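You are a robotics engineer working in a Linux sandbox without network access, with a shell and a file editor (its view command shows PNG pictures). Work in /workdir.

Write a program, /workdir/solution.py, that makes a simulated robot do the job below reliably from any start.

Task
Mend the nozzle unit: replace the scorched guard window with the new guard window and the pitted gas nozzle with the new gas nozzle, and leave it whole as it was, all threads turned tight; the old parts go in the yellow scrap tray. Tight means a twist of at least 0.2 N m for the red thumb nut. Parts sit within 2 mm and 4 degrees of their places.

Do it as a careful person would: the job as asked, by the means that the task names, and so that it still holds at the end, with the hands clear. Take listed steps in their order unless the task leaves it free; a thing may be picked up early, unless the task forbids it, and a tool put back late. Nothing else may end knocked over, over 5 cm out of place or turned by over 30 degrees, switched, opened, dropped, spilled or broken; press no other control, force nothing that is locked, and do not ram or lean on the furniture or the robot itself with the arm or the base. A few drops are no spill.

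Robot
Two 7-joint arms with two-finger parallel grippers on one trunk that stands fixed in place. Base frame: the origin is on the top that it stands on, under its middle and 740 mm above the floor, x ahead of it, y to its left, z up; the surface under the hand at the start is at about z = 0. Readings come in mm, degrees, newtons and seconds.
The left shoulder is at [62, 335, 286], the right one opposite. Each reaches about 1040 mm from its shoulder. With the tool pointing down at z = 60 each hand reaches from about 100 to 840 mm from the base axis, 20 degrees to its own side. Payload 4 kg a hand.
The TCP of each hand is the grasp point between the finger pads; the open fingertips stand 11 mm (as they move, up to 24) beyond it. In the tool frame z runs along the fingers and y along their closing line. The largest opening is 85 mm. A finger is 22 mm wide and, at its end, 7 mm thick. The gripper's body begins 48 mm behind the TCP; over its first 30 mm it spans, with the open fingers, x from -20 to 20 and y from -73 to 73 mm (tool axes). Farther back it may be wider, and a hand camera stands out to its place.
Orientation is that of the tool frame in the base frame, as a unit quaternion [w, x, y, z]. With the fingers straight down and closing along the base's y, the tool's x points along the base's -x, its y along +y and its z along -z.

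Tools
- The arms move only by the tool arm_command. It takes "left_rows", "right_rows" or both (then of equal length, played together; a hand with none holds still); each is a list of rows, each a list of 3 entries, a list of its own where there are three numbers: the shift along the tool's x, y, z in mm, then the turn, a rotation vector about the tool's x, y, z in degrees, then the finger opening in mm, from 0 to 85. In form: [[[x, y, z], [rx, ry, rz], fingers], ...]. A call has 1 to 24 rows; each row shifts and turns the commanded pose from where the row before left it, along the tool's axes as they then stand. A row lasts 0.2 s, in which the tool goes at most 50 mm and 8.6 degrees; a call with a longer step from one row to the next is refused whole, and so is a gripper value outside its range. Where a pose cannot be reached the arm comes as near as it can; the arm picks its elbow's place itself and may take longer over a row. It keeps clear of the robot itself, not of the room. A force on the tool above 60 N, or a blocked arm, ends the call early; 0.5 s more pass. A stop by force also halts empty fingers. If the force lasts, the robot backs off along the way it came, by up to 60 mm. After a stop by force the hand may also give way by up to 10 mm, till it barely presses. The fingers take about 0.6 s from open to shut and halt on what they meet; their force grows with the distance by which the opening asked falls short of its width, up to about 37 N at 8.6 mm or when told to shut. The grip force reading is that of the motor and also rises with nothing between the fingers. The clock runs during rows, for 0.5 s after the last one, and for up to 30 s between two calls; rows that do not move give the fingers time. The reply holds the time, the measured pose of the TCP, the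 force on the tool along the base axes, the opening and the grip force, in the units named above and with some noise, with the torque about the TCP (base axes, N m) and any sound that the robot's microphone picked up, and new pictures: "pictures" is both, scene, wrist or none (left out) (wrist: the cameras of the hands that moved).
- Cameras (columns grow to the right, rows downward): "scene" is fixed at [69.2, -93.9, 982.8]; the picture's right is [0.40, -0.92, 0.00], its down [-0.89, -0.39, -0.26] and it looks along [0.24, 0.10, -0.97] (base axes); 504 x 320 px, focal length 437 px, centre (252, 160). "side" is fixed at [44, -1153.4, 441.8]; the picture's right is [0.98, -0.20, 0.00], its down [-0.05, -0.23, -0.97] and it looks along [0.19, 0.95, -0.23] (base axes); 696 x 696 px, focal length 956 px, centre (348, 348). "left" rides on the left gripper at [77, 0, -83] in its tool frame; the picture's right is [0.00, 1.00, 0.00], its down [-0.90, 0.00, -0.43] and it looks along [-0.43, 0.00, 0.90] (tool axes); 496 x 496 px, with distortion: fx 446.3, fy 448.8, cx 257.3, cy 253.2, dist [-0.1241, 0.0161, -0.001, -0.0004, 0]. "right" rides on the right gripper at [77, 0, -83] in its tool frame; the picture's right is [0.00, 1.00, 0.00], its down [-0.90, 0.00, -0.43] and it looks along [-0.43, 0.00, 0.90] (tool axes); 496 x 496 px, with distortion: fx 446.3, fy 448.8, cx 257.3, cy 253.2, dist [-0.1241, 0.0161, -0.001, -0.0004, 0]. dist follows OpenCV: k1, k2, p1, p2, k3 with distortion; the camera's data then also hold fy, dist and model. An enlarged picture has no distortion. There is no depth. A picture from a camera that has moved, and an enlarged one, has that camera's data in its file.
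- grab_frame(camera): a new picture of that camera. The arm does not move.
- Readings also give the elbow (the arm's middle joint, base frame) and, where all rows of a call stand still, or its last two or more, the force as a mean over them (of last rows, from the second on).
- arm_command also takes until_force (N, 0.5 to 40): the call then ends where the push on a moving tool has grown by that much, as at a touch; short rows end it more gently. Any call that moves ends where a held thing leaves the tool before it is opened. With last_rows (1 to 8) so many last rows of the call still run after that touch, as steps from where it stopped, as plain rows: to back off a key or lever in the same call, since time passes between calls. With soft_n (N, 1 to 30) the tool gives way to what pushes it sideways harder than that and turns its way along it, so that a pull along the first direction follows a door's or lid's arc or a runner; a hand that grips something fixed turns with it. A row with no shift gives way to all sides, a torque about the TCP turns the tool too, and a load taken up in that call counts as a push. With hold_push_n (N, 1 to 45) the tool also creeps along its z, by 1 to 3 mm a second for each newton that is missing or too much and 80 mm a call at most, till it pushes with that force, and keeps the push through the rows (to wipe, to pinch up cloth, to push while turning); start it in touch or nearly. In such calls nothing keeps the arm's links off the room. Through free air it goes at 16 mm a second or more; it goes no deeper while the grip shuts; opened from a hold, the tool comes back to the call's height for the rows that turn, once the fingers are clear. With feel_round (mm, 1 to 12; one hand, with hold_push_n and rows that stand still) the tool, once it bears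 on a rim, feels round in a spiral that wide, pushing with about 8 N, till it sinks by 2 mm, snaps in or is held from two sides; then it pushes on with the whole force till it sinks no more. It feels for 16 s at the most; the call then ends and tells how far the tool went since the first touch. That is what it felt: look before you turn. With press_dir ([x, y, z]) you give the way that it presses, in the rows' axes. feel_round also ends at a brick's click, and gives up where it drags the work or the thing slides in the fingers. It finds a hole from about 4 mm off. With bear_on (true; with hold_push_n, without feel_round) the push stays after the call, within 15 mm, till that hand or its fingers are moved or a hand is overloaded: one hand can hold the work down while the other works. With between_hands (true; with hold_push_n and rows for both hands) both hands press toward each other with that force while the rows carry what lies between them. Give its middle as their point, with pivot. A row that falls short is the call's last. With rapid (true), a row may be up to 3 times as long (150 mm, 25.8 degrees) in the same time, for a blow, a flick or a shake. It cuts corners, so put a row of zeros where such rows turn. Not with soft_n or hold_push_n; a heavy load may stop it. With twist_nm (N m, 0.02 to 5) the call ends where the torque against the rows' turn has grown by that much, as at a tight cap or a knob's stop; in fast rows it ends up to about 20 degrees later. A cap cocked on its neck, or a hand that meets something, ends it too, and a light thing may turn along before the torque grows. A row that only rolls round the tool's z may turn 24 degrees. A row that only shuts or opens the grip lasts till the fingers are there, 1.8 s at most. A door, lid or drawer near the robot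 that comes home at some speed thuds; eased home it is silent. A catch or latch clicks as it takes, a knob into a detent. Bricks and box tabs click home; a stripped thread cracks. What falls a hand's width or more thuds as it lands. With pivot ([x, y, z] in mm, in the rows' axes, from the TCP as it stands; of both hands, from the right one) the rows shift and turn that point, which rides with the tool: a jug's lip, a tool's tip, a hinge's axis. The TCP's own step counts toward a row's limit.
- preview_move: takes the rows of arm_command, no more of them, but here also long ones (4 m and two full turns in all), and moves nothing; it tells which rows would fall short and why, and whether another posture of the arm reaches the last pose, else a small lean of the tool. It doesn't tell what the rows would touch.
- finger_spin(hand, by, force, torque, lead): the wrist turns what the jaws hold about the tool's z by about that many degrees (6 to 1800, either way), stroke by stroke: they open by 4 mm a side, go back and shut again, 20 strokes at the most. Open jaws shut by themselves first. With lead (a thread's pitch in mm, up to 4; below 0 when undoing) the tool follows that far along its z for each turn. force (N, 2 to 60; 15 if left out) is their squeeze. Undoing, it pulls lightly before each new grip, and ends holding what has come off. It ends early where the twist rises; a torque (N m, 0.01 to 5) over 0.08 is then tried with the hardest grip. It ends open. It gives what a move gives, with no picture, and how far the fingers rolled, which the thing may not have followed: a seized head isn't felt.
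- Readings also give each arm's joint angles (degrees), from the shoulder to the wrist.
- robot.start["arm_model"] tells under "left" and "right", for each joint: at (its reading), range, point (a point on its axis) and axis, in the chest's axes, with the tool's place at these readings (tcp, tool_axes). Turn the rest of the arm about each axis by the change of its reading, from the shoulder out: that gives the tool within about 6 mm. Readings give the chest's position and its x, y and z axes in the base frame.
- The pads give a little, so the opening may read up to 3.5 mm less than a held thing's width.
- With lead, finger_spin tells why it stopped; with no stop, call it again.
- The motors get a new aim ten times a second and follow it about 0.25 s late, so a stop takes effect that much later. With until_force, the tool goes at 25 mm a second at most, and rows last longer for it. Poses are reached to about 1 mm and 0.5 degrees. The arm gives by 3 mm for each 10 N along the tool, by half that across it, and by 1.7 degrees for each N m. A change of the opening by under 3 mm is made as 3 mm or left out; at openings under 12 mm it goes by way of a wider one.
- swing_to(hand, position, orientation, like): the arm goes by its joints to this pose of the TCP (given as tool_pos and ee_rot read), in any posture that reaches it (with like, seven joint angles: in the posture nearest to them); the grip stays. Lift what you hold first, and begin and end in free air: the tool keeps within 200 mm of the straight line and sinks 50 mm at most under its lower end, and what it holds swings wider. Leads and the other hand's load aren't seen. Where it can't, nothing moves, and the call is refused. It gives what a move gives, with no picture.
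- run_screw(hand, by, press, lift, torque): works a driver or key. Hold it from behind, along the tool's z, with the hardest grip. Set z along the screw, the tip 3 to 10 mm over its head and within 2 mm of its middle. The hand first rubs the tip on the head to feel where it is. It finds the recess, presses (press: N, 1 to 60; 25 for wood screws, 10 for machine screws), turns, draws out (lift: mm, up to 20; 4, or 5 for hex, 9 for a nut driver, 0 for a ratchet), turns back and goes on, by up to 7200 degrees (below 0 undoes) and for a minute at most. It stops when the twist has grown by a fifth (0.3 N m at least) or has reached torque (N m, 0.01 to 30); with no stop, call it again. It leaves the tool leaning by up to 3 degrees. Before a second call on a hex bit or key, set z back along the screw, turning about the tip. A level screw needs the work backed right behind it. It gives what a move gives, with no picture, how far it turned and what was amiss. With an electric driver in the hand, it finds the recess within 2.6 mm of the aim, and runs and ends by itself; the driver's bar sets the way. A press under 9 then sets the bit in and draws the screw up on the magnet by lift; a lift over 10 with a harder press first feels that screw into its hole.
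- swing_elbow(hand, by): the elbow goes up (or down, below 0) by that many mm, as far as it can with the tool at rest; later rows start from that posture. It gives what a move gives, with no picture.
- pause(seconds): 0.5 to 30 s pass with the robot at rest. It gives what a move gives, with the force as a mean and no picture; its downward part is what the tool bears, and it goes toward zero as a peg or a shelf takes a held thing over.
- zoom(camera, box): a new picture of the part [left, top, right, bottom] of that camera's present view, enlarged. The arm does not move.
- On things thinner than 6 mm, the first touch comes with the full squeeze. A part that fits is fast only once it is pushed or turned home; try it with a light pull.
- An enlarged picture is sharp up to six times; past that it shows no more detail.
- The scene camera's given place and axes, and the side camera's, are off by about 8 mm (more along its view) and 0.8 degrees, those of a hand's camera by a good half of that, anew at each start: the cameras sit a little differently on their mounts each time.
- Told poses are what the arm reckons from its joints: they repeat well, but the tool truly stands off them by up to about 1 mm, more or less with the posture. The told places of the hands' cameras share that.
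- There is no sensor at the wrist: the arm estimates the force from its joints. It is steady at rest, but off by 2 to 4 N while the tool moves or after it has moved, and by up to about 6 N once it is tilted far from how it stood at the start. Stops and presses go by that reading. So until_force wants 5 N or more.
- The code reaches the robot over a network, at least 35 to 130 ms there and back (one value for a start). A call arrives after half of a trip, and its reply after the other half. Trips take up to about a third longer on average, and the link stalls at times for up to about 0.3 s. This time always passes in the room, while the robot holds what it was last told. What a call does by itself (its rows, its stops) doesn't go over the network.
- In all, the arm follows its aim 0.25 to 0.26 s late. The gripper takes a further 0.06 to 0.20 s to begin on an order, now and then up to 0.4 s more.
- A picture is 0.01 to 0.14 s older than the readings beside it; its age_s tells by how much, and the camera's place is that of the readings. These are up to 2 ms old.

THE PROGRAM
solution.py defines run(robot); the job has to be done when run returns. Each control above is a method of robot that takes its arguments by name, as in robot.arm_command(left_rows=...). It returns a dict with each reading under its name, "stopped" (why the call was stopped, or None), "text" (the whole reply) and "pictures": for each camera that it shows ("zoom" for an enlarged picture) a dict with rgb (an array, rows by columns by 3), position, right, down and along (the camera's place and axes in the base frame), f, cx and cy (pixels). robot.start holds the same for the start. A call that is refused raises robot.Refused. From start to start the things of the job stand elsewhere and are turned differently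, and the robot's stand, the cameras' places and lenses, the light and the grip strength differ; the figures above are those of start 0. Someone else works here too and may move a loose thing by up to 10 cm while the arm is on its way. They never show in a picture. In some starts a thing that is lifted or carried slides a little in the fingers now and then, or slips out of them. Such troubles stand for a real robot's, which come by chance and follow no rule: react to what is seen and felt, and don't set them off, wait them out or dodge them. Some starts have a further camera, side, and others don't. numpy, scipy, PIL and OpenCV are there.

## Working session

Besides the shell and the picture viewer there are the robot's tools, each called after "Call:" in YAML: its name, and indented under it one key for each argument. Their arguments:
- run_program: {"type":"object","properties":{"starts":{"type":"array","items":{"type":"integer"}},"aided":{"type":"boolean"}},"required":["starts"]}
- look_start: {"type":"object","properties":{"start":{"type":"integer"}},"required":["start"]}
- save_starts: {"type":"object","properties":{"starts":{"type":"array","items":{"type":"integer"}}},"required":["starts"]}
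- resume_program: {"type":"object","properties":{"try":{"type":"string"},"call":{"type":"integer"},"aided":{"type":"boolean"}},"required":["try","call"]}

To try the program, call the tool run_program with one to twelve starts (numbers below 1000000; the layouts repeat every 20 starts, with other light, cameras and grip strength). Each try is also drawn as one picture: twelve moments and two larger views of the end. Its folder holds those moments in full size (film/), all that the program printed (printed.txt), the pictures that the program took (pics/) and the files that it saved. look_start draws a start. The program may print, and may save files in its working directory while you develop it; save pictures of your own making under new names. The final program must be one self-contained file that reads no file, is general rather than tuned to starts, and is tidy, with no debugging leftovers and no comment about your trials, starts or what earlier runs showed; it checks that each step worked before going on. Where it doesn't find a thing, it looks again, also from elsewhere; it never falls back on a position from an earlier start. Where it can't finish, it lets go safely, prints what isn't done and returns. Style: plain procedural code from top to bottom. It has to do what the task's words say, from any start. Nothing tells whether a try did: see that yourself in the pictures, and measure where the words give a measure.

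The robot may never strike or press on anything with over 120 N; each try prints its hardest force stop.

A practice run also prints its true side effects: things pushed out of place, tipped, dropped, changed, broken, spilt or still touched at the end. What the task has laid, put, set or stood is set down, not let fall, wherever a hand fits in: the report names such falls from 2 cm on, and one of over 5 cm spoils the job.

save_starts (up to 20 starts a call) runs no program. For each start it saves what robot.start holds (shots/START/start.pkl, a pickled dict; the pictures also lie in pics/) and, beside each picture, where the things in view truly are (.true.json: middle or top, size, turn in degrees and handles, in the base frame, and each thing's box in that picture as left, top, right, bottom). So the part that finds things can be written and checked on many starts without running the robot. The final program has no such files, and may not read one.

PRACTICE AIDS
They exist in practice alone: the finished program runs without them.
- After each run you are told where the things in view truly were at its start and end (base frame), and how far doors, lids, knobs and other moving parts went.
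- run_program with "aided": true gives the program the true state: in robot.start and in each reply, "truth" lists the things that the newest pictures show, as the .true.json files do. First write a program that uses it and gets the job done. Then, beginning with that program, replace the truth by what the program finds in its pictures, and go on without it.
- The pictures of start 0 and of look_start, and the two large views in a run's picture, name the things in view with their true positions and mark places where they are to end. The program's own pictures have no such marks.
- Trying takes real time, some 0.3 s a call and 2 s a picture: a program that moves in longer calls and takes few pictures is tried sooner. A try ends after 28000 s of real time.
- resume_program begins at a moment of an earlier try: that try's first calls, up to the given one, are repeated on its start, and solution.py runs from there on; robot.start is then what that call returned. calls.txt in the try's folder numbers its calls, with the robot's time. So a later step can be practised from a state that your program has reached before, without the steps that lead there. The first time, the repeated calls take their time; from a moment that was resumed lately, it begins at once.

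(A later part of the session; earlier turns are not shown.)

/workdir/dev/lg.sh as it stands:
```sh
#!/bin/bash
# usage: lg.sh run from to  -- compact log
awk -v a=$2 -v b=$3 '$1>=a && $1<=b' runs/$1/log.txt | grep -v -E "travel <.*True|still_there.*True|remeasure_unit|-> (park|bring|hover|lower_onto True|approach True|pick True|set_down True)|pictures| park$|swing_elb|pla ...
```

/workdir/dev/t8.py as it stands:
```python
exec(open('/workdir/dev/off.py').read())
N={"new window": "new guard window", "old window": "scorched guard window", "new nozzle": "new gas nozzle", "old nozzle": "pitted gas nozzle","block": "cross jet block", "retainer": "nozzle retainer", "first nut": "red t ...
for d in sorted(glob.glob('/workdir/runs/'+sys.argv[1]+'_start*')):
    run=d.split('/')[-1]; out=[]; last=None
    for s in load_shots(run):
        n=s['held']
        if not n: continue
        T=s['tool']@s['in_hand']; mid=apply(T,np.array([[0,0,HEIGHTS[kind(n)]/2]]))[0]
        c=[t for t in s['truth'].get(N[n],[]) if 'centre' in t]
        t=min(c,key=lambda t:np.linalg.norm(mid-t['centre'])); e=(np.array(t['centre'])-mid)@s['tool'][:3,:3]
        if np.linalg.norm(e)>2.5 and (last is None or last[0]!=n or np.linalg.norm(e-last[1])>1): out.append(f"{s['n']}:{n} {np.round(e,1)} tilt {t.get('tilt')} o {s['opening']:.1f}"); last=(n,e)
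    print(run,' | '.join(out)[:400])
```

```bash
cd /workdir; python3 dev/t8.py 011 | grep ":"; grep -h "measure_held" runs/011_*/log.txt | grep True | awk '{print $NF, $(NF-1), $(NF-2)}' | awk '{gsub(/[<>]/,"")}1' | head -0; for s in 16; do dev/lg.sh 011_start16 168 182 150; dev/lg.sh 011_start16 229 243 150; done; dev/lg.sh 011_start15 233 247 160
```

```text
011_start12 311:first nut [-3.3  0.2  0.9] tilt 2 o 27.6
011_start15 261:block [0.5 0.5 9.6] tilt 0 o 54.1
011_start17 128:second nut [0.7 0.2 4.1] tilt 3 o 27.8 | 144:retainer [-0.2 -0.6 14.4] tilt 0 o 43.7
011_start19 312:first nut [-2.3 -0.2  1.8] tilt 0 o 27.5
011_start5 249:block [ 1.1 -1.3  4.5] tilt 3 o 54.0
169 * L 1 <234.9 -111.3 119.1|-89.7 -15.0> o 26.0 F [ 1.1 -0.2 2.8] Tz -0.13 j7 3 el 229,188,644 
169 take old nozzle <8.4 -0.0 32.6|180.0 -15.0> -> None <-0.0 -8.7 33.1|90.0 -15.0> 
170 * L 2 <235.3 -110.8 134.2|-89.7 -15.0> o 26.0 F [ 0.3 -0.5 -1.3] Tz -0.06 j7 4 el 225,197,650 
171 measure shot old nozzle -> (<235.5 -119.8 101.6|-179.7 0.3 0.1>,1.55) ERR [-0.6 0.2 0.6] yaw 0.0 tilt 0 raw 0.95 
171 measure shot old nozzle -> (<235.5 -119.9 102.2|-179.7 0.2 -0.2>,1.51) ERR [-0.5 0.1 1.2] yaw 0.0 tilt 0 raw 0.91 
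171 measure shot old nozzle -> (<235.7 -119.6 98.0|-179.6 0.6 2.9>,1.35) ERR [-0.5 1.6 -3. ] yaw 0.0 tilt 0 raw 0.75 
171 measure shot old nozzle -> (<235.2 -117.9 90.9|-179.8 -0.0 3.1>,1.18) ERR [ -0.8 3.4 -10.1] yaw 0.0 tilt 0 raw 0.58 
171 measure shot old nozzle -> (None,0) raw 0.39 
171 measure_held shot -> True <0.0 -9.0 32.6|90.0 -15.0> 
171 set_down old nozzle tray
171 hover old nozzle tray
173 * L 12 <218.7 -365.9 131.9|-76.4 -15.0> o 26.0 F [ 0.5 0.5 -0.3] Tz 0.05 j7 -12 el 193,11,526 
174 measure shot old nozzle -> (<220.2 -374.4 98.8|-166.5 -0.2 -0.2>,1.54) ERR [ 0.4 -0.5 0.8] yaw 0.0 tilt 0 raw 0.94 
174 measure shot old nozzle -> (<220.2 -374.5 99.1|-166.5 -0.4 -0.4>,1.56) ERR [ 0.4 -0.6 1.1] yaw 0.0 tilt 0 raw 0.96 
174 measure shot old nozzle -> (<220.0 -374.1 96.8|-166.5 -0.4 0.5>,1.48) ERR [ 0.1 0.1 -1.2] yaw 0.0 tilt 0 raw 0.88 
174 measure shot old nozzle -> (<219.6 -372.3 87.8|-166.5 -0.3 2.7>,1.15) ERR [ -0.5 2.8 -10.2] yaw 0.0 tilt 0 raw 0.55 
174 measure shot old nozzle -> (None,0) raw 0.40 
174 measure_held shot -> True <0.0 -8.8 32.8|90.0 -15.1> 
174 measure shot tray -> (None,0) raw 0.42 
174 measure shot tray -> (<215.1 -416.5 0.0|-75.2 -0.0 -0.0>,1.58) ERR [ 0.1 -0.5 0. ] yaw 0.8 tilt 0 raw 0.98 
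174 measure shot tray -> (<223.2 -447.3 0.0|-75.2 0.0 -0.0>,1.24) ERR [ 8.2 -31.3 0. ] yaw 0.8 tilt 0 raw 0.64 
174 measure shot tray -> (<208.7 -392.2 0.0|-75.2 -0.0 -0.0>,1.14) ERR [-6.3 23.8 0. ] yaw 0.8 tilt 0 raw 0.54 
174 measure shot tray -> (None,0) raw 0.26 
174 measure shot tray -> (None,0) raw 0.22 
174 measure shot tray -> (None,0) raw 0.23 
174 spot shot tray -> True <215.1 -416.5 0.0|-75.2 -0.0 -0.0>ERR [ 0.1 -0.5 0. ] yaw 0.8 tilt 0 
174 still_there shot tray -> False 
174 -> set_down False 
174 set_down old nozzle tray
174 hover old nozzle tray
176 * L 4 <206.3 -376.4 133.1|-85.3 -15.3> o 26.0 F [ 1.5 -1.5 0.3] Tz 0.06 j7 -4 el 198,7,518 
177 measure shot old nozzle -> (<206.9 -385.3 100.4|-175.3 0.0 0.1>,1.53) ERR [-0.1 -0.3 0.4] yaw 0.0 tilt 0 raw 0.93 
177 measure shot old nozzle -> (<206.8 -385.3 100.6|-175.3 -0.1 -0.0>,1.52) ERR [-0.1 -0.3 0.6] yaw 0.0 tilt 0 raw 0.92 
177 measure shot old nozzle -> (<206.8 -384.9 98.0|-175.3 -0.1 0.9>,1.47) ERR [-0.2 0.4 -2. ] yaw 0.0 tilt 0 raw 0.87 
177 measure shot old nozzle -> (<206.8 -383.2 89.2|-175.2 0.2 3.2>,1.15) ERR [ -0.4 3.1 -10.8] yaw 0.0 tilt 0 raw 0.55 
177 measure shot old nozzle -> (None,0) raw 0.38 
177 measure_held shot -> True <0.0 -8.9 32.6|90.0 -15.2> 
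177 measure shot tray -> (<215.0 -416.3 0.0|-75.2 0.0 -0.0>,1.58) ERR [ 0. -0.3 0. ] yaw 0.8 tilt 0 raw 0.98 
177 lower_onto <206.9 -385.5 4.0|-175.2 -0.0 0.0>
178 * L 18 {uf: 9} <206.0 -377.0 47.3|-85.3 -15.2> o 26.0 F [ 1. 0. -0.1] Tz 0.02 j7 -6 el 207,-12,481 
179 * L 8 {uf: 6} <206.7 -377.5 37.2|-85.3 -15.2> o 26.0 F [3. 0.9 1.5] Tz 0.03 j7 -6 el 207,-15,476 TOUCH7
180 * L 1 <206.7 -377.5 37.1|-85.3 -15.2> o 44.0 F [2.9 0.5 1.1] Tz 0.01 j7 -6 el 207,-15,476 
181 * L 4 <205.6 -377.0 135.5|-85.3 -15.3> o 44.0 F [ 0.2 -0.7 1.1] Tz -0.02 j7 -4 el 198,7,518 
182 back_in_seat shot old nozzle -> False 
182 measure shot old nozzle -> (<207.4 -386.5 4.0|-175.2 -0.0 0.0>,1.60) ERR [-0.6 -0.5 0. ] yaw 0.0 tilt 0 raw 1.00 
182 bring block aside
182 pick block aside 0
182 approach block left <-0.0 -0.0 26.2|180.0 0.0>
229 * R 4 <128.1 -1.7 46.3|0.1 14.9> o 56.1 F [ 1.2 1.4 -1.8] Tz 0.06 j7 -69 el 232,-146,623 
230 measure shot new window -> (<120.3 -0.6 -0.0|0.0 0.0 0.0>,1.51) ERR [ 0.3 0.4 -0. ] yaw 0.0 tilt 0 raw 0.91 
231 * R 4 {uf: 9} <128.0 0.2 27.8|0.1 14.9> o 56.1 F [ 0.8 1.1 -1.6] Tz -0.07 j7 -69 el 239,-132,611 
232 measure shot new window -> (<120.3 -0.4 -0.0|0.0 0.0 0.0>,1.51) ERR [ 0.3 0.6 -0. ] yaw 0.0 tilt 0 raw 0.91 
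233 * R 1 <128.1 0.1 28.1|0.1 14.9> o 41.9 F [ 0.5 1.5 -1.8] Tz -0.01 j7 -69 el 239,-132,611 
233 take new window <8.0 0.0 28.6|0.0 15.0> -> None <-0.0 7.8 28.1|90.0 15.0> 
234 * R 2 <128.6 -0.2 42.8|0.1 14.9> o 41.9 F [ 1.2 0.6 -3.7] Tz 0.01 j7 -69 el 233,-143,621 
235 measure shot new window -> (<120.8 -0.3 14.6|-90.0 0.1 0.2>,1.52) ERR [-0.2 -0.3 -0.4] yaw 0.0 tilt 0 raw 0.92 
235 measure shot new window -> (<120.5 -0.3 14.3|-89.9 -0.2 -0.1>,1.57) ERR [-0.5 -0.3 -0.7] yaw 0.0 tilt 0 raw 0.97 
235 measure shot new window -> (<119.9 -0.3 13.4|-89.9 -0.0 0.9>,1.39) ERR [-1.2 -0.3 -1.6] yaw 0.0 tilt 0 raw 0.79 
235 measure_held shot -> True <-0.1 8.1 28.3|90.0 14.9> 
235 insert new window
235 line_up new window
235 hover new window unit
235 -> line_up None 
235 -> insert False 
235 insert new window
235 line_up new window
235 hover new window unit
235 -> line_up None 
235 -> insert False 
235 set_down new window aside
235 hover new window aside
237 * R 24 <280.3 186.2 77.6|130.0 15.0> o 41.9 F [-0.8 0.8 -1.7] Tz 0.14 j7 31 el 270,-36,502 
238 measure shot new window -> (<285.6 179.5 48.7|39.7 0.5 -0.0>,1.53) ERR [ 0.7 -0.5 -0.3] yaw 0.0 tilt 1 raw 0.93 
238 measure shot new window -> (<285.7 179.4 48.6|39.7 0.3 -0.2>,1.52) ERR [ 0.8 -0.6 -0.4] yaw 0.0 tilt 1 raw 0.92 
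238 measure shot new window -> (<286.3 178.7 47.9|39.7 0.4 -1.1>,1.52) ERR [ 1.2 -1.2 -1.1] yaw 0.0 tilt 1 raw 0.92 
238 measure_held shot -> True <-0.2 8.4 28.5|90.0 14.9> 
238 lower_onto <285.5 180.1 0.0|40.0 0.0 0.0>
239 * R 8 {uf: 9} <280.0 186.5 38.4|130.2 15.0> o 41.9 F [ 0.7 2.1 -1.7] Tz -0.06 j7 28 el 276,-27,483 
240 * R 8 {uf: 6} <280.4 187.0 28.4|129.9 14.8> o 41.9 F [ 0.7 0.2 -2.1] Tz -0.07 j7 28 el 278,-25,477 TOUCH6
241 * R 1 <280.6 185.9 28.2|129.9 14.8> o 56.4 F [ 0.3 -0.4 -1.3] Tz -0.12 j7 28 el 278,-26,478 
242 * R 3 <280.3 185.7 93.3|129.8 14.9> o 56.4 F [ 0.9 0.2 -2.5] Tz -0.10 j7 31 el 269,-43,512 
243 back_in_seat shot new window -> False 
243 measure shot new window -> (<285.6 180.4 -0.0|40.0 -0.0 0.0>,1.53) ERR [ 0.6 0.4 -0. ] yaw 0.0 tilt 0 raw 0.93 
243 pick new window unit 3
243 approach new window right <-0.0 0.0 27.7|60.0 0.0>
233 * L 13 <285.2 30.1 106.6|-59.7 0.3> o 41.5 F [0.1 0.3 0.8] Tz 0.26 j7 -14 el 236,228,654 
234 measure shot new window -> (<285.1 30.5 78.7|-149.7 0.0 0.1>,1.34) ERR [ 0.1 0.5 -0.3] yaw 0.0 tilt 0 raw 0.77 
234 measure shot new window -> (<285.3 30.3 79.0|-149.7 0.0 0.8>,1.41) ERR [ 0.2 0.4 -0.1] yaw 0.0 tilt 0 raw 0.84 
234 measure shot new window -> (<283.9 32.7 70.6|-149.7 0.1 5.0>,1.43) ERR [-1.4 3.2 -8.4] yaw 0.0 tilt 0 raw 0.83 
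234 measure_held shot -> True <0.1 6.0 36.0|90.0 5.2> 
235 * L 2 {uf: 9} <288.0 24.6 106.5|-59.7 5.2> o 41.5 F [-0.6 0.1 -1.7] Tz 0.18 j7 -14 el 254,214,641 
235 -> line_up <285.2 30.4 62.0|-149.6 0.0 -0.0> 
236 * L 4 {uf: 10} <288.5 23.7 95.4|-59.6 5.0> o 41.5 F [-0.4 1.4 4.2] Tz 0.19 j7 -15 el 259,208,636 
237 * L 1 <288.6 23.6 95.4|-59.6 5.0> o 56.1 F [-0.3 1.1 -0.6] Tz 0.20 j7 -15 el 259,208,636 
238 * L 3 <288.4 24.4 158.3|-59.6 4.9> o 56.1 F [-0.7 1.7 -0.9] Tz 0.09 j7 -11 el 229,239,660 
239 measure shot new window -> (<285.2 30.3 60.3|-89.6 -0.7 0.3>,1.29) ERR [-0.9 2.4 -3.7] yaw 0.0 tilt 7 raw 0.69 
239 back_in_seat shot new window -> False 
239 find new window
239 look_over (285.23,30.39,0) 240
241 * L 4 <311.6 -13.8 239.5|-59.9 0.3> o 56.1 F [-0.3 1.3 -0.6] Tz 0.18 j7 -7 el 207,254,673 
242 -> look_over shot 
242 measure shot new window -> (<285.2 30.3 61.2|-89.6 0.1 0.2>,1.41) ERR [-0.9 2.3 -2.8] yaw 0.0 tilt 7 raw 0.81 
242 back_in_seat shot new window -> True 
242 -> find None 
242 -> insert True 
242 bring block unit
242 pick block unit 0
242 approach block left <0.0 0.0 26.2|0.0 0.0>
243 * L 1 <311.6 -13.5 239.5|-59.9 0.2> o 68.0 F [-0.2 1.4 -0.7] Tz 0.18 j7 -7 el 206,254,673 
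245 * L 13 <459.4 280.3 90.8|-30.2 0.1> o 68.0 F [-0.7 1.6 -1.2] Tz 0.13 j7 9 el 278,359,644 
246 measure shot block -> (None,0) raw 0.02 
246 measure shot block -> (<524.9 342.5 -0.0|-22.2 -0.0 -0.0>,1.07) ERR [-3.1 -3.5 -0. ] yaw 6.8 tilt 0 raw 0.47 
246 measure shot block -> (<485.0 370.2 -0.0|-28.8 -0.0 -0.0>,1.19) ERR [-43. 24.2 -0. ] yaw 0.2 tilt 0 raw 0.59 
246 measure shot block -> (<507.4 403.6 -0.0|-107.4 0.0 -0.0>,1.07) ERR [-20.6 57.6 -0. ] yaw -78.4 tilt 0 raw 0.47 
246 measure shot block -> (None,0) raw 0.38 
246 measure shot block -> (None,0) raw 0.22 
246 measure shot block -> (None,0) raw 0.40 
246 spot shot block -> True <524.9 342.5 -0.0|-22.2 -0.0 -0.0>ERR [-3.1 -3.5 -0. ] yaw 6.8 tilt 0 
246 still_there shot block -> False 
246 -> approach False 
246 -> pick False 
246 pick block unit 1
246 approach block left <0.0 0.0 26.2|0.0 0.0>
247 * L 1 <459.7 279.8 90.9|-30.2 0.1> o 68.0 F [ 0.1 1.4 -0.9] Tz 0.10 j7 9 el 279,359,644 
```

```bash
cd /workdir; ls dev dev/p; wc -l dev/p/*; cat dev/p/a_head.py dev/p/b_shapes.py
```

```text
dev:
a.png
b.png
build.py
cal.pkl
dbg.py
e1.py
e2.py
e3.py
e4.py
e5.py
ed.py
ev.py
fake.py
lg.sh
lib0.py
lib1.py
mk.py
mont.py
off.py
p
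p_v1
scenes0.png
scenes1.png
summ.py
t1.py
t10.py
t11.py
t12.py
t13.py
t14.py
t15.py
t2.py
t2b.py
t2c.py
t3.py
t4.py
t5.py
t6.py
t7.py
t8.py
t9.py
view.py

dev/p:
a_head.py
b_shapes.py
c_vision.py
d_world.py
e_motion.py
f_job.py
   58 dev/p/a_head.py
  126 dev/p/b_shapes.py
  180 dev/p/c_vision.py
  156 dev/p/d_world.py
  332 dev/p/e_motion.py
  491 dev/p/f_job.py
 1343 total
"""Mend the nozzle unit: new guard window, new gas nozzle, old ones into the scrap tray.

Lengths are in mm, angles in degrees, poses are 4 x 4 matrices in the base frame.
Things are found by colour, measured by fitting their edges in the hand cameras,
and moved with whichever hand reaches them with room to spare.
"""
from itertools import combinations, product

import cv2
import numpy as np
from scipy.optimize import least_squares
from scipy.spatial.transform import Rotation


# ---------------------------------------------------------------- poses

def pose(x=0.0, y=0.0, z=0.0, yaw=0.0, pitch=0.0, roll=0.0):
    """A shift, then turns about z, y and x."""
    (cz, cy, cx), (sz, sy, sx) = (f(np.radians([yaw, pitch, roll])) for f in (np.cos, np.sin))
    return np.array([[cz * cy, cz * sy * sx - sz * cx, cz * sy * cx + sz * sx, x],
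                     [sz * cy, sz * sy * sx + cz * cx, sz * sy * cx - cz * sx, y],
                     [-sy, cy * sx, cy * cx, z],
                     [0.0, 0.0, 0.0, 1.0]])


inv = np.linalg.inv


def apply(T, points):
    """Points moved by one pose, or by each of a stack of poses."""
    return points @ np.swapaxes(T[..., :3, :3], -1, -2) + T[..., None, :3, 3]


def wrap(angle):
    return (angle + 180.0) % 360.0 - 180.0


def yaw_of(T):
    return np.degrees(np.arctan2(T[..., 1, 0], T[..., 0, 0]))


def angle_between(a, b):
    return np.degrees(np.arccos(np.clip(np.sum(a * b, axis=-1), -1.0, 1.0)))


def unit_length(v):
    return v / (np.linalg.norm(v, axis=-1, keepdims=True) + 1e-9)


def distance(A, B):
    return np.linalg.norm(A[:3, 3] - B[:3, 3])


def turn_between(A, B):
    """The rotation vector that turns A into B, in A's axes."""
    return Rotation.from_matrix(A[:3, :3].T @ B[:3, :3]).as_rotvec(degrees=True)


# ---------------------------------------------------------------- shapes

def prism(z0, z1, r, r_top=None, size=None, at=(0, 0), hole=False, rims="tb"):
    """A cylinder, a cone or, with size, a box with corner radius r; rims names its sharp edges."""
    half = (0.0, 0.0) if size is None else (size[0] / 2 - r, size[1] / 2 - r)
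    return dict(z=(z0, z1), r=(r, r if r_top is None else r_top), half=half, at=at,
                hole=hole, rims=rims)


def box(x0, x1, y0, y1, z0, z1, rims=""):
    return prism(z0, z1, 0.5, size=(abs(x1 - x0), abs(y1 - y0)),
                 at=((x0 + x1) / 2, (y0 + y1) / 2), rims=rims)


STUDS = ((-52, 0), (52, 0))
STUD_TOP = 106.0
# Each shape begins with its widest prism; holes follow what they are cut from.
SHAPES = {
    "nut": [prism(5, 16, 13.5), prism(0, 5, 8, rims="b"), prism(0, 16, 4.3, hole=True)],
    "window": [prism(0, 14, 21), prism(0, 4.5, 17, hole=True, rims="b"), prism(9.5, 14, 17, hole=True, rims="t")],
    "pane": [prism(5, 12, 16)],
    "nozzle": [prism(0, 6, 17), prism(6, 26, 13, rims="b"), prism(26, 48, 13, 6.5, rims="t"),
               prism(0, 48, 4.3, hole=True, rims="t"), prism(0, 26, 10.5, hole=True, rims="b")],
    "retainer": [prism(0, 6, 14, size=(132, 54)), prism(0, 6, 14, hole=True)]
                + [prism(0, 6, 4.8, at=at, hole=True, rims="t") for at in STUDS],
    "block": [prism(0, 26, 14, size=(132, 54)), prism(20, 26, 17.9, hole=True, rims="t"),
              prism(0, 20, 10.8, hole=True, rims="t")]
             + [prism(0, 26, 4.8, at=at, hole=True, rims="t") for at in STUDS],
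    "stand": [prism(0, 6, 0.5, size=(130, 96), rims="t"), prism(6, 56, 30, rims=""),
              prism(54, 66, 14, size=(132, 54)), prism(62, 66, 21.8, hole=True, rims="t")]
             + [prism(66, STUD_TOP, 4, at=at, rims="") for at in STUDS],
    "tray": [prism(0, 30, 9, 12, size=(144, 124)), prism(4, 30, 9, size=(144, 124), hole=True, rims="t")],
    "leaflet": [prism(0, 2, 0.5, size=(420, 297), rims="t")],
}
# The ways in which a thing can rest on a level face, the usual one first.
RESTS = {
    "nut": [pose(), pose(0, 9, 13.5, roll=90), pose(0, -9, 13.5, roll=-90), pose(z=16, roll=180)],
    "window": [pose(), pose(0, 7, 21, roll=90), pose(0, -7, 21, roll=-90)],
    "nozzle": [pose(), pose(0, 20, 17.85, roll=101.3), pose(0, -20, 17.85, roll=-101.3)],
    "retainer": [pose()], "block": [pose()], "tray": [pose()], "leaflet": [pose(z=132.5, roll=63)],
}

# Bounds on log(red / green), log(blue / green) and log brightness, all relative to the table top.
COLOURS = {
    "table": ((-0.05, -0.07, -0.9), (0.05, 0.06, 0.6)),
    "red": ((0.6, -0.3, -9.0), (9.0, 0.5, 9.0)),
    "blue": ((-9.0, 0.38, -9.0), (-0.3, 9.0, 9.0)),
    "white": ((-0.14, 0.065, -1.0), (0.04, 0.25, 9.0)),
    "copper": ((0.2, -0.7, -1.25), (0.85, 0.12, 9.0)),
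    "brass": ((-0.12, -1.2, -1.0), (0.24, -0.1, 9.0)),
    "glass": ((-0.27, 0.17, -0.7), (-0.1, 0.35, 0.0)),
    "yellow": ((-0.05, -9.0, -9.0), (0.33, -0.3, 9.0)),
    "burnt": ((0.04, -9.0, -9.0), (0.55, 0.14, -0.75)),
    "brown": ((0.06, -9.0, -9.0), (0.5, 0.08, -0.45)),
}


def fingertip(opening):
    """How far the fingertips stand beyond the TCP."""
    return 24.2 - 57.15 * (1 - np.sqrt(1 - ((opening / 2 - 6) / 57.15) ** 2))


def hand_shape(opening):
    tip, y = fingertip(opening), opening / 2
    shape = [box(-11, 11, s * y, s * (y + 7), tip - 38, tip) for s in (-1, 1)]
    shape += [box(-11, 11, s * (y + 7), s * (y + 14), tip - 38, tip - 6) for s in (-1, 1)]
    shape += [box(-18, 18, s * y, s * (y + 33), tip - 62, tip - 38) for s in (-1, 1)]
    return shape + [box(-20, 20, -73, 73, -85, -48), prism(-340, -60, 48, rims=""),
                    box(55, 102, -18, 18, -115, -68), box(-64, -40, -18, 18, -122, -78),
                    box(40, 87, -47, 47, -162, -133)]


def outline(part, level, step):
    """Evenly spaced points round the lower (0) or upper (1) rim of a prism."""
    turn = np.radians(np.repeat([0, 90, 180, 270], 10) + np.tile(np.linspace(0, 90, 10), 4))
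    corners = np.repeat([[1, 1], [-1, 1], [-1, -1], [1, -1]], 10, axis=0) * part["half"]
    line = part["at"] + corners + part["r"][level] * np.c_[np.cos(turn), np.sin(turn)]
    line = np.vstack([line, line[:1]])
    along = np.r_[0, np.cumsum(np.linalg.norm(np.diff(line, axis=0), axis=1))]
    s = np.linspace(0, along[-1], max(16, int(along[-1] / step)), endpoint=False)
    return np.c_[np.interp(s, along, line[:, 0]), np.interp(s, along, line[:, 1]),
                 np.full(len(s), float(part["z"][level]))]


def inside(shape, points, skin=0.0):
    """Which points lie in the shape, deeper than skin."""
    solid = np.zeros(points.shape[:-1], bool)
    for part in shape:
        (z0, z1), (r0, r1) = part["z"], part["r"]
        depth = -skin if part["hole"] else skin
        layer = (points[..., 2] > z0 + min(depth, 0)) & (points[..., 2] < z1 - min(depth, 0))
        p = points[layer]
        out = np.maximum(np.abs(p[:, :2] - part["at"]) - part["half"], 0)
        layer[layer] = np.hypot(*out.T) < r0 + (r1 - r0) * (p[:, 2] - z0) / (z1 - z0) - depth
        solid = solid & ~layer if part["hole"] else solid | layer
    return solid


def filling(shape, count):
    """Up to count points strewn through the shape."""
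    rims = np.vstack([outline(part, level, 10) for part in shape for level in (0, 1)])
    points = np.random.default_rng(0).uniform(rims.min(axis=0), rims.max(axis=0), (8 * count, 3))
    return points[inside(shape, points)][:count]


def sharp_edges(shape, eye, step):
    """Points and directions along a shape's rims, and along its outline as seen from eye."""
    points, directions = [], []
    for part in shape:
        for level in (0, 1):
            if "bt"[level] in part["rims"]:
                rim = outline(part, level, step)
                points.append(rim)
                directions.append(np.roll(rim, -1, axis=0) - np.roll(rim, 1, axis=0))
        (z0, z1), (r0, r1) = part["z"], part["r"]
        towards = eye[:2] - part["at"]
        cosine = (r0 + (r1 - r0) * (eye[2] - z0) / (z1 - z0)) / (np.hypot(*towards) + 1e-6)
        if part["rims"] and not part["hole"] and not any(part["half"]) and abs(cosine) < 1:
            for turn in np.arctan2(towards[1], towards[0]) + np.array([-1, 1]) * np.arccos(cosine):
                ends = np.c_[part["at"] + np.outer([r0, r1], [np.cos(turn), np.sin(turn)]), [z0, z1]]
                share = np.linspace(0.1, 0.9, max(2, int((z1 - z0) / step)))[:, None]
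                points.append(ends[0] + share * (ends[1] - ends[0]))
                directions.append(np.repeat([ends[1] - ends[0]], len(share), axis=0))
    return np.vstack(points), unit_length(np.vstack(directions))
```

```bash
cd /workdir; cat dev/p/c_vision.py dev/p/d_world.py
```

```text
# ---------------------------------------------------------------- pictures

def camera_pose(picture):
    T = pose(*picture["position"])
    T[:3, :3] = Rotation.from_matrix(np.c_[picture["right"], picture["down"], picture["along"]]).as_matrix()
    return T


def make_shot(picture, T):
    """A picture taken from pose T, with the maps that the searches and fits work on."""
    rgb = picture["rgb"].astype(np.float32)
    soft = cv2.GaussianBlur(np.log(rgb + 30), (0, 0), 0.8)
    gx, gy = (cv2.Sobel(soft, -1, dx, 1 - dx) / 8 for dx in (1, 0))
    energy = (gx * gx + gy * gy).sum(axis=2)
    faint = float(np.clip(3 * np.sqrt(np.median(energy)), 0.02, 0.04))
    grain = np.dstack([(gx * gx - gy * gy).sum(axis=2), 2 * (gx * gy).sum(axis=2)])
    grain = cv2.GaussianBlur(grain / (energy[..., None] + 4 * faint ** 2), (0, 0), 1.0)
    red, green, blue = np.moveaxis(np.log(cv2.GaussianBlur(rgb, (0, 0), 0.8) + 12), 2, 0)
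    tint = np.dstack([red - green, blue - green, (red + green + blue) / 3])
    beige = tint[cv2.inRange(tint, (-0.1, -0.3, 4.4), (0.16, -0.07, 5.6)) > 0]
    table = np.median(beige, axis=0) if len(beige) > 2000 else np.float32([0.04, -0.14, 5.15])
    return dict(T=T, f=np.array([picture["f"], picture.get("fy", picture["f"])]),
                c=np.array([picture["cx"], picture["cy"]]), dist=picture.get("dist", np.zeros(5)),
                size=np.array(rgb.shape[1::-1]), soft=soft, faint=faint, grain=grain,
                tint=tint - table, fingers=[])


def project(shot, points):
    q = (points - shot["T"][:3, 3]) @ shot["T"][:3, :3]
    x, y = (np.clip(q[..., k] / np.maximum(q[..., 2], 1e-3), -1.2, 1.2) for k in (0, 1))
    k1, k2, p1, p2, k3 = shot["dist"]
    r2 = x * x + y * y
    gain = 1 + r2 * (k1 + r2 * (k2 + r2 * k3))
    return shot["c"] + shot["f"] * np.stack([x * gain + 2 * p1 * x * y + p2 * (r2 + 2 * x * x),
                                             y * gain + 2 * p2 * x * y + p1 * (r2 + 2 * y * y)], axis=-1)


def in_picture(shot, uv):
    return np.all((uv > 4) & (uv < shot["size"] - 5), axis=-1)


def pixels(image, uv):
    index = np.rint(uv).astype(int)
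    return image[np.clip(index[..., 1], 0, image.shape[0] - 1), np.clip(index[..., 0], 0, image.shape[1] - 1)]


def fill(image, uv, value):
    cv2.fillConvexPoly(image, cv2.convexHull(np.rint(uv).astype(np.int32)), float(value))


def in_sight(shot, points, bodies):
    """Which points the camera sees past the bodies, a list of (shape, pose)."""
    seen = in_picture(shot, project(shot, points))
    rays = shot["T"][:3, 3] - points[seen]
    steps = np.r_[0.7, 1.5, np.arange(3.0, 60, 2.5), np.arange(60.0, 280, 5)]
    steps = np.minimum(steps, np.linalg.norm(rays, axis=1)[:, None] - 40)
    samples = points[seen, None] + unit_length(rays)[:, None] * steps[..., None]
    hidden = np.zeros(len(rays), bool)
    for shape, T in bodies:
        hidden |= inside(shape, apply(inv(T), samples), skin=0.1).any(axis=1)
    seen[seen] = ~hidden
    return seen


def visible_edges(shot, bodies, others):
    """The points on the bodies' edges that are in sight, and their normals in the picture."""
    eye = shot["T"][:3, 3]
    points, directions = [], []
    for shape, T in bodies:
        step = np.clip(np.linalg.norm(eye - T[:3, 3]) / 70, 1.5, 5)
        p, d = sharp_edges(shape, apply(inv(T), eye[None])[0], step)
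        points.append(apply(T, p))
        directions.append(d @ T[:3, :3].T)
    points, directions = np.vstack(points), np.vstack(directions)
    seen = in_sight(shot, points, bodies + others)
    points, directions = points[seen], directions[seen]
    along = unit_length(project(shot, points + 0.2 * directions) - project(shot, points))
    return points, along[:, ::-1] * [1, -1]


def edge_scores(shot, points, normals, moves):
    """How well the edge points lie on like-running picture edges after each of the moves."""
    doubled = np.c_[normals[:, 0] ** 2 - normals[:, 1] ** 2, 2 * normals[:, 0] * normals[:, 1]]
    grain = pixels(shot["grain"], project(shot, apply(moves, points)))
    return (grain * doubled).sum(axis=-1).mean(axis=-1)


def edge_offsets(shot, uv, normals, reach):
    """Pixels along each normal to the nearest clear edge, and that edge's weight."""
    s = np.arange(-reach - 1.0, reach + 1.01, 0.5)
    grid = (uv[:, None] + normals[:, None] * s[:, None]).astype(np.float32)
    profile = cv2.remap(shot["soft"], grid, None, cv2.INTER_LINEAR, borderMode=cv2.BORDER_REPLICATE)
    slope = np.linalg.norm(profile[:, 2:] - profile[:, :-2], axis=2)
    before, here, after, s = slope[:, :-2], slope[:, 1:-1], slope[:, 2:], s[2:-2]
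    merit = np.sqrt(here) * ((here >= before) & (here > after)) * np.exp(-(s / reach) ** 2)
    best = np.arange(len(uv)), merit.argmax(axis=1)
    shift = 0.25 * (after - before)[best] / np.maximum((2 * here - before - after)[best], 1e-6)
    weight = np.clip(here[best] / shot["faint"] - 0.5, 0, 1) * (merit[best] > 0)
    return s[best[1]] + np.clip(shift, -0.25, 0.25), weight


def fit_edges(shot, bodies, others, frame, spans, play):
    """The rigid move that lays the bodies' edges on the picture's, and the share of them that fit.

    Moves are x, y, z, yaw, pitch, roll in frame. They are tried on a grid within
    spans first, then refined; play is how far each is likely to be off."""
    points, normals = visible_edges(shot, bodies, others)
    if len(points) < 25:
        return np.eye(4), 0.0
    back = inv(frame)
    uv = project(shot, points)
    nudges = np.array([frame @ pose(*row) @ back for row in 0.01 * np.eye(6)])
    shifts = (project(shot, apply(nudges, points)) - uv) / 0.01
    steps = 2.5 / (np.sqrt(((shifts * normals).sum(axis=2) ** 2).mean(axis=1) * 2) + 1e-6)
    axes = [np.linspace(-span, span, 2 * int(np.ceil(span / step)) + 1) for span, step in zip(spans, steps)]
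    grid = np.stack(np.meshgrid(*axes), axis=-1).reshape(-1, 6)
    moves = np.tile(np.eye(4), (len(grid), 1, 1))
    moves[:, :3, :3] = Rotation.from_euler("ZYX", grid[:, 3:], degrees=True).as_matrix()
    moves[:, :3, 3] = grid[:, :3]
    few = slice(None, None, 1 + len(points) // 200)
    scores = np.concatenate([edge_scores(shot, points[few], normals[few], frame @ moves[k:k + 2000] @ back)
                             for k in range(0, len(moves), 2000)])
    x = grid[np.argmax(scores - 0.02 * ((grid / (np.array(spans) + 1e-6)) ** 2).sum(axis=1))]
    stiffness = 9.0 / np.maximum(play, 1e-3) ** 2
    for reach in (4, 3, 2.5, 2.5):
        move = frame @ pose(*x) @ back
        if reach != 2.5:
            points, normals = visible_edges(shot, [(shape, move @ T) for shape, T in bodies], others)
            if len(points) < 25:
                return np.eye(4), 0.0
            points = apply(inv(move), points)
        uv = project(shot, apply(move, points))
        offset, weight = edge_offsets(shot, uv, normals, reach)
        nudges = np.array([frame @ pose(*(x + row)) @ back for row in 0.01 * np.eye(6)])
        J = ((project(shot, apply(nudges, points)) - uv) * normals).sum(axis=2).T / 0.01
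        change = np.zeros(6)
        for _ in range(5):
            w = weight / (1 + ((offset - J @ change) / (0.3 * reach)) ** 2) ** 2
            change = np.linalg.solve(J.T * w @ J + np.diag(stiffness), J.T * w @ offset - stiffness * x)
        x = x + change
    return frame @ pose(*x) @ back, float(np.mean(weight * (np.abs(offset - J @ change) < 1.5)))


def colour_map(shot, colours):
    """1 where the picture has one of the named colours, else 0."""
    return np.any([cv2.inRange(shot["tint"], *COLOURS[colour]) for colour in colours.split()], axis=0).astype(np.float32)


def colour_hits(shot, shape, colour, ground, rest, yaws, centre, radius, others):
    """The poses, turned from rest and within radius of centre, that best cover the colour, with scores.

    Round the shape there should be the ground colour or, with none given, any but its own."""
    unknown = np.ones(shot["size"][::-1], np.uint8)
    unknown[1:-1, 1:-1] = 0
    for other, T in others:
        for part in other:
            rims = apply(T, np.vstack([outline(part, level, 20) for level in (0, 1)]))
            if not part["hole"]:
                fill(unknown, project(shot, rims), 1)
    match = colour_map(shot, colour) * (1 - unknown)
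    alien = (1 - colour_map(shot, ground)) * (1 - unknown) if ground else match
    step = np.clip(shape[0]["half"][0] / 15 + 2.5, 2.5, 12)
    span = np.arange(-radius, radius + step, step)
    grid = np.stack(np.meshgrid(centre[0] + span, centre[1] + span, [0.0]), axis=-1)[:, :, 0]
    body = apply(rest, filling(shape, 120))
    ring = apply(rest, outline(dict(shape[0], r=np.add(shape[0]["r"], 1.5 * step)), 1, 2.5 * step))
    spots = grid[cv2.blur(pixels(match, project(shot, grid + body.mean(axis=0))), (11, 11)) > 0.1]
    scores = np.zeros((len(spots), len(yaws)))
    for k, yaw in enumerate(yaws):
        for points, evidence in ((body, match + 0.4 * unknown), (ring, -0.3 * match - 0.5 * alien - 0.15 * unknown)):
            uv = project(shot, apply(pose(yaw=yaw), points) + spots[:, None])
            scores[:, k] += pixels(evidence, uv).mean(axis=1)
    hits = []
    while len(hits) < 12 and scores.size and scores.max() > 0.25:
        best, k = np.unravel_index(scores.argmax(), scores.shape)
        hits.append((pose(*spots[best], yaw=yaws[k]) @ rest, scores[best, k]))
        scores[np.linalg.norm(spots - spots[best], axis=1) < 5 * step] = 0
    return hits


# ---------------------------------------------------------------- what is known

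COLOUR_OF = {"old window": "brown", "new window": "brass glass", "old nozzle": "burnt", "new nozzle": "copper",
             "block": "blue", "retainer": "white", "first nut": "red", "second nut": "red",
             "tray": "yellow", "leaflet": "white"}
SEATS = {"stand": pose(), "old window": pose(z=62), "new window": pose(z=62), "block": pose(z=66),
         "old nozzle": pose(z=86), "new nozzle": pose(z=86), "retainer": pose(z=92),
         "first nut": pose(*STUDS[0], 98), "second nut": pose(*STUDS[1], 98)}
PLATE_TOPS = {"stand": 66, "block": 92, "retainer": 98}
ROUND = ("nut", "window", "nozzle")
TRAY_FLOOR, TRAY_HALF = 4.0, (66, 56)

now = {}        # the robot, its last reply, the working hand, what that holds and how
arms = {}       # for each hand: shoulder, opening asked, camera mount, where it sees the unit
places = {}     # poses of the things that stand free
seated = []     # the parts that make up the unit at present


def kind(name):
    return name.split()[-1]


def where(name):
    if name in seated:
        return arms[now["hand"]]["unit"] @ SEATS[name]
    if name == now["held"]:
        return tool_pose() @ now["in hand"]
    return places[name]


def bodies(names):
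    return [(SHAPES[kind(name)], where(name)) for name in names]


def all_but(*names):
    return bodies(name for name in seated + list(places) + [now["held"]] if name and name not in names)


def is_over(T, face, half):
    return bool(np.all(np.abs((inv(face) @ T)[:2, 3]) < half))


def in_tray(name):
    return name in places and name in SEATS and is_over(places[name], places["tray"], TRAY_HALF)


def on_unit(name, T):
    return name in SEATS and T[2, 3] > 50


def upright(T):
    return T[2, 2] > 0.95


def measure(shot, name, T, frame, spans, play):
    """The thing's pose near T and how well it fits the picture; (None, 0) if it isn't there."""
    shape, others = SHAPES[kind(name)], all_but(name) + shot["fingers"]
    move, fit = fit_edges(shot, [(shape, T)], others, frame, spans, play)
    points = apply(move @ T, filling(shape, 150))
    points = points[in_sight(shot, points, others)]
    colour = pixels(colour_map(shot, COLOUR_OF[name]), project(shot, points)).sum() / max(len(points), 25)
    there = fit > 0.45 and colour > np.interp(fit, (0.6, 0.85), (0.4, 0.1))
    return (move @ T, fit + min(colour, 0.6)) if there else (None, 0)


def measure_resting(shot, name, T, span):
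    """Measures a thing that rests within span of T. On the unit it may also sit high or cocked."""
    turn = 5 if kind(name) not in ROUND else 12 if abs(T[2, 2]) < 0.5 else 0
    cocked = 7 if on_unit(name, T) else 0
    frame = pose(*T[:3, 3], yaw=yaw_of(T))
    return measure(shot, name, T, frame, (span, span, cocked, turn, cocked, 0), (20, 20, cocked, 2 * turn, cocked, cocked))


def faces(name):
    """The level faces a thing may rest on: what they belong to, their colour, their pose, half their size."""
    yield [], "table" if name in SEATS else None, pose(), (np.inf, np.inf)
    if name in SEATS:
        plates = [plate for plate in PLATE_TOPS if plate in seated]
        yield ["tray"], "yellow", places["tray"] @ pose(z=TRAY_FLOOR), TRAY_HALF
        yield plates, None, where("stand") @ pose(z=6), (65, 48)
        for height in (PLATE_TOPS[plates[-1]], STUD_TOP - 3):
            yield plates, None, where("stand") @ pose(z=height), (75, 35)


def spot(shot, name, centre, radius, ways=None, beat=0.0):
    """Searches a picture for a thing and notes its place, if one fits better than beat.

    ways is how many of the ways in which it may rest are tried, the likeliest first."""
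    best, best_merit = None, 0.0
    for rest, (bearers, ground, face, half) in list(product(RESTS[kind(name)], faces(name)))[:ways]:
        if name == "leaflet":
            yaws = yaw_of(where("stand")) + np.r_[-32:33:4, 148:213:4]
        elif kind(name) in ROUND and abs(rest[2, 2]) > 0.5:
            yaws = [yaw_of(places.get(name, face))]
        else:
            yaws = np.arange(-90.0, 90.0, 7.5) + yaw_of(places.get(name, face))
        looks = SHAPES[kind(name)], COLOUR_OF[name], ground
        if name == "new window" and upright(rest):
            looks = SHAPES["pane"], "glass", None
        area = (face[:2, 3], 85) if bearers else (centre, radius)
        hits = colour_hits(shot, *looks, pose(z=face[2, 3]) @ rest, yaws, *area,
                           all_but(name, *bearers) + shot["fingers"])
        if name == "leaflet":
            hits = [(T, score) for T, score in hits if (inv(T) @ where("stand"))[2, 3] > 0]
        for T, score in [hit for hit in hits if is_over(hit[0], face, half)][:3 if bearers else 6]:
            T, merit = measure_resting(shot, name, T, dict(leaflet=24, tray=8).get(name, 5))
            if merit > max(beat, 1.3 * ("stand" in bearers)) and merit + score > best_merit:
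                best, best_merit = T, merit + score
    if best is not None:
        places[name] = best
    return best is not None


def back_in_seat(shot, name):
    """Whether the picture shows the part sitting properly in the unit; it is then noted as seated."""
    if name not in SEATS or distance(places[name], where("stand") @ pose(z=90)) > 130:
        return False
    seat = where("stand") @ SEATS[name]
    T, _ = measure(shot, name, seat, seat, (1, 1, 3, 0, 0, 0), (0.6, 0.6, 5, 0.3, 3, 3))
    if T is None or distance(T, seat) > 1.6 or angle_between(T[:3, 2], seat[:3, 2]) > 3:
        return False
    del places[name]
    seated.append(name)
    return True


def whole_unit(T):
    names = ("stand", "block", "old nozzle", "retainer", "first nut", "second nut")
    return [(SHAPES[kind(name)], T @ SEATS[name]) for name in names]


def spot_unit(shot, centre, radius):
    """The pose in which a picture shows the whole unit, told by its pair of red nuts, or None."""
    hits = colour_hits(shot, SHAPES["nut"], "red", None, pose(z=98), [0.0], centre, radius, shot["fingers"])
    nuts = [T for T, score in hits if score > 0.5]
    best, best_fit = None, 0.45
    for A, B in combinations(nuts, 2):
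        if abs(distance(A, B) - 104) < 12:
            dx, dy = A[:2, 3] - B[:2, 3]
            T = pose(*(A + B)[:2, 3] / 2, yaw=np.degrees(np.arctan2(dy, dx)))
            move, fit = fit_edges(shot, whole_unit(T), shot["fingers"], T @ pose(z=98),
                                  (8, 8, 14, 3, 0, 0), (10, 10, 15, 5, 1, 1))
            if fit > best_fit:
                best, best_fit = move @ T, fit
    return best


def remeasure_unit(shot):
    """Corrects the unit's place, as the working hand reckons it, if enough of it shows."""
    frame = where("stand")
    move, fit = fit_edges(shot, bodies(seated), all_but(*seated) + shot["fingers"], frame,
                          (1.5, 1.5, 0, 0, 0, 0), (0.8, 0.8, 0, 0.3, 0, 0))
    if fit > 0.5:
        arms[now["hand"]]["unit"] = move @ frame
```

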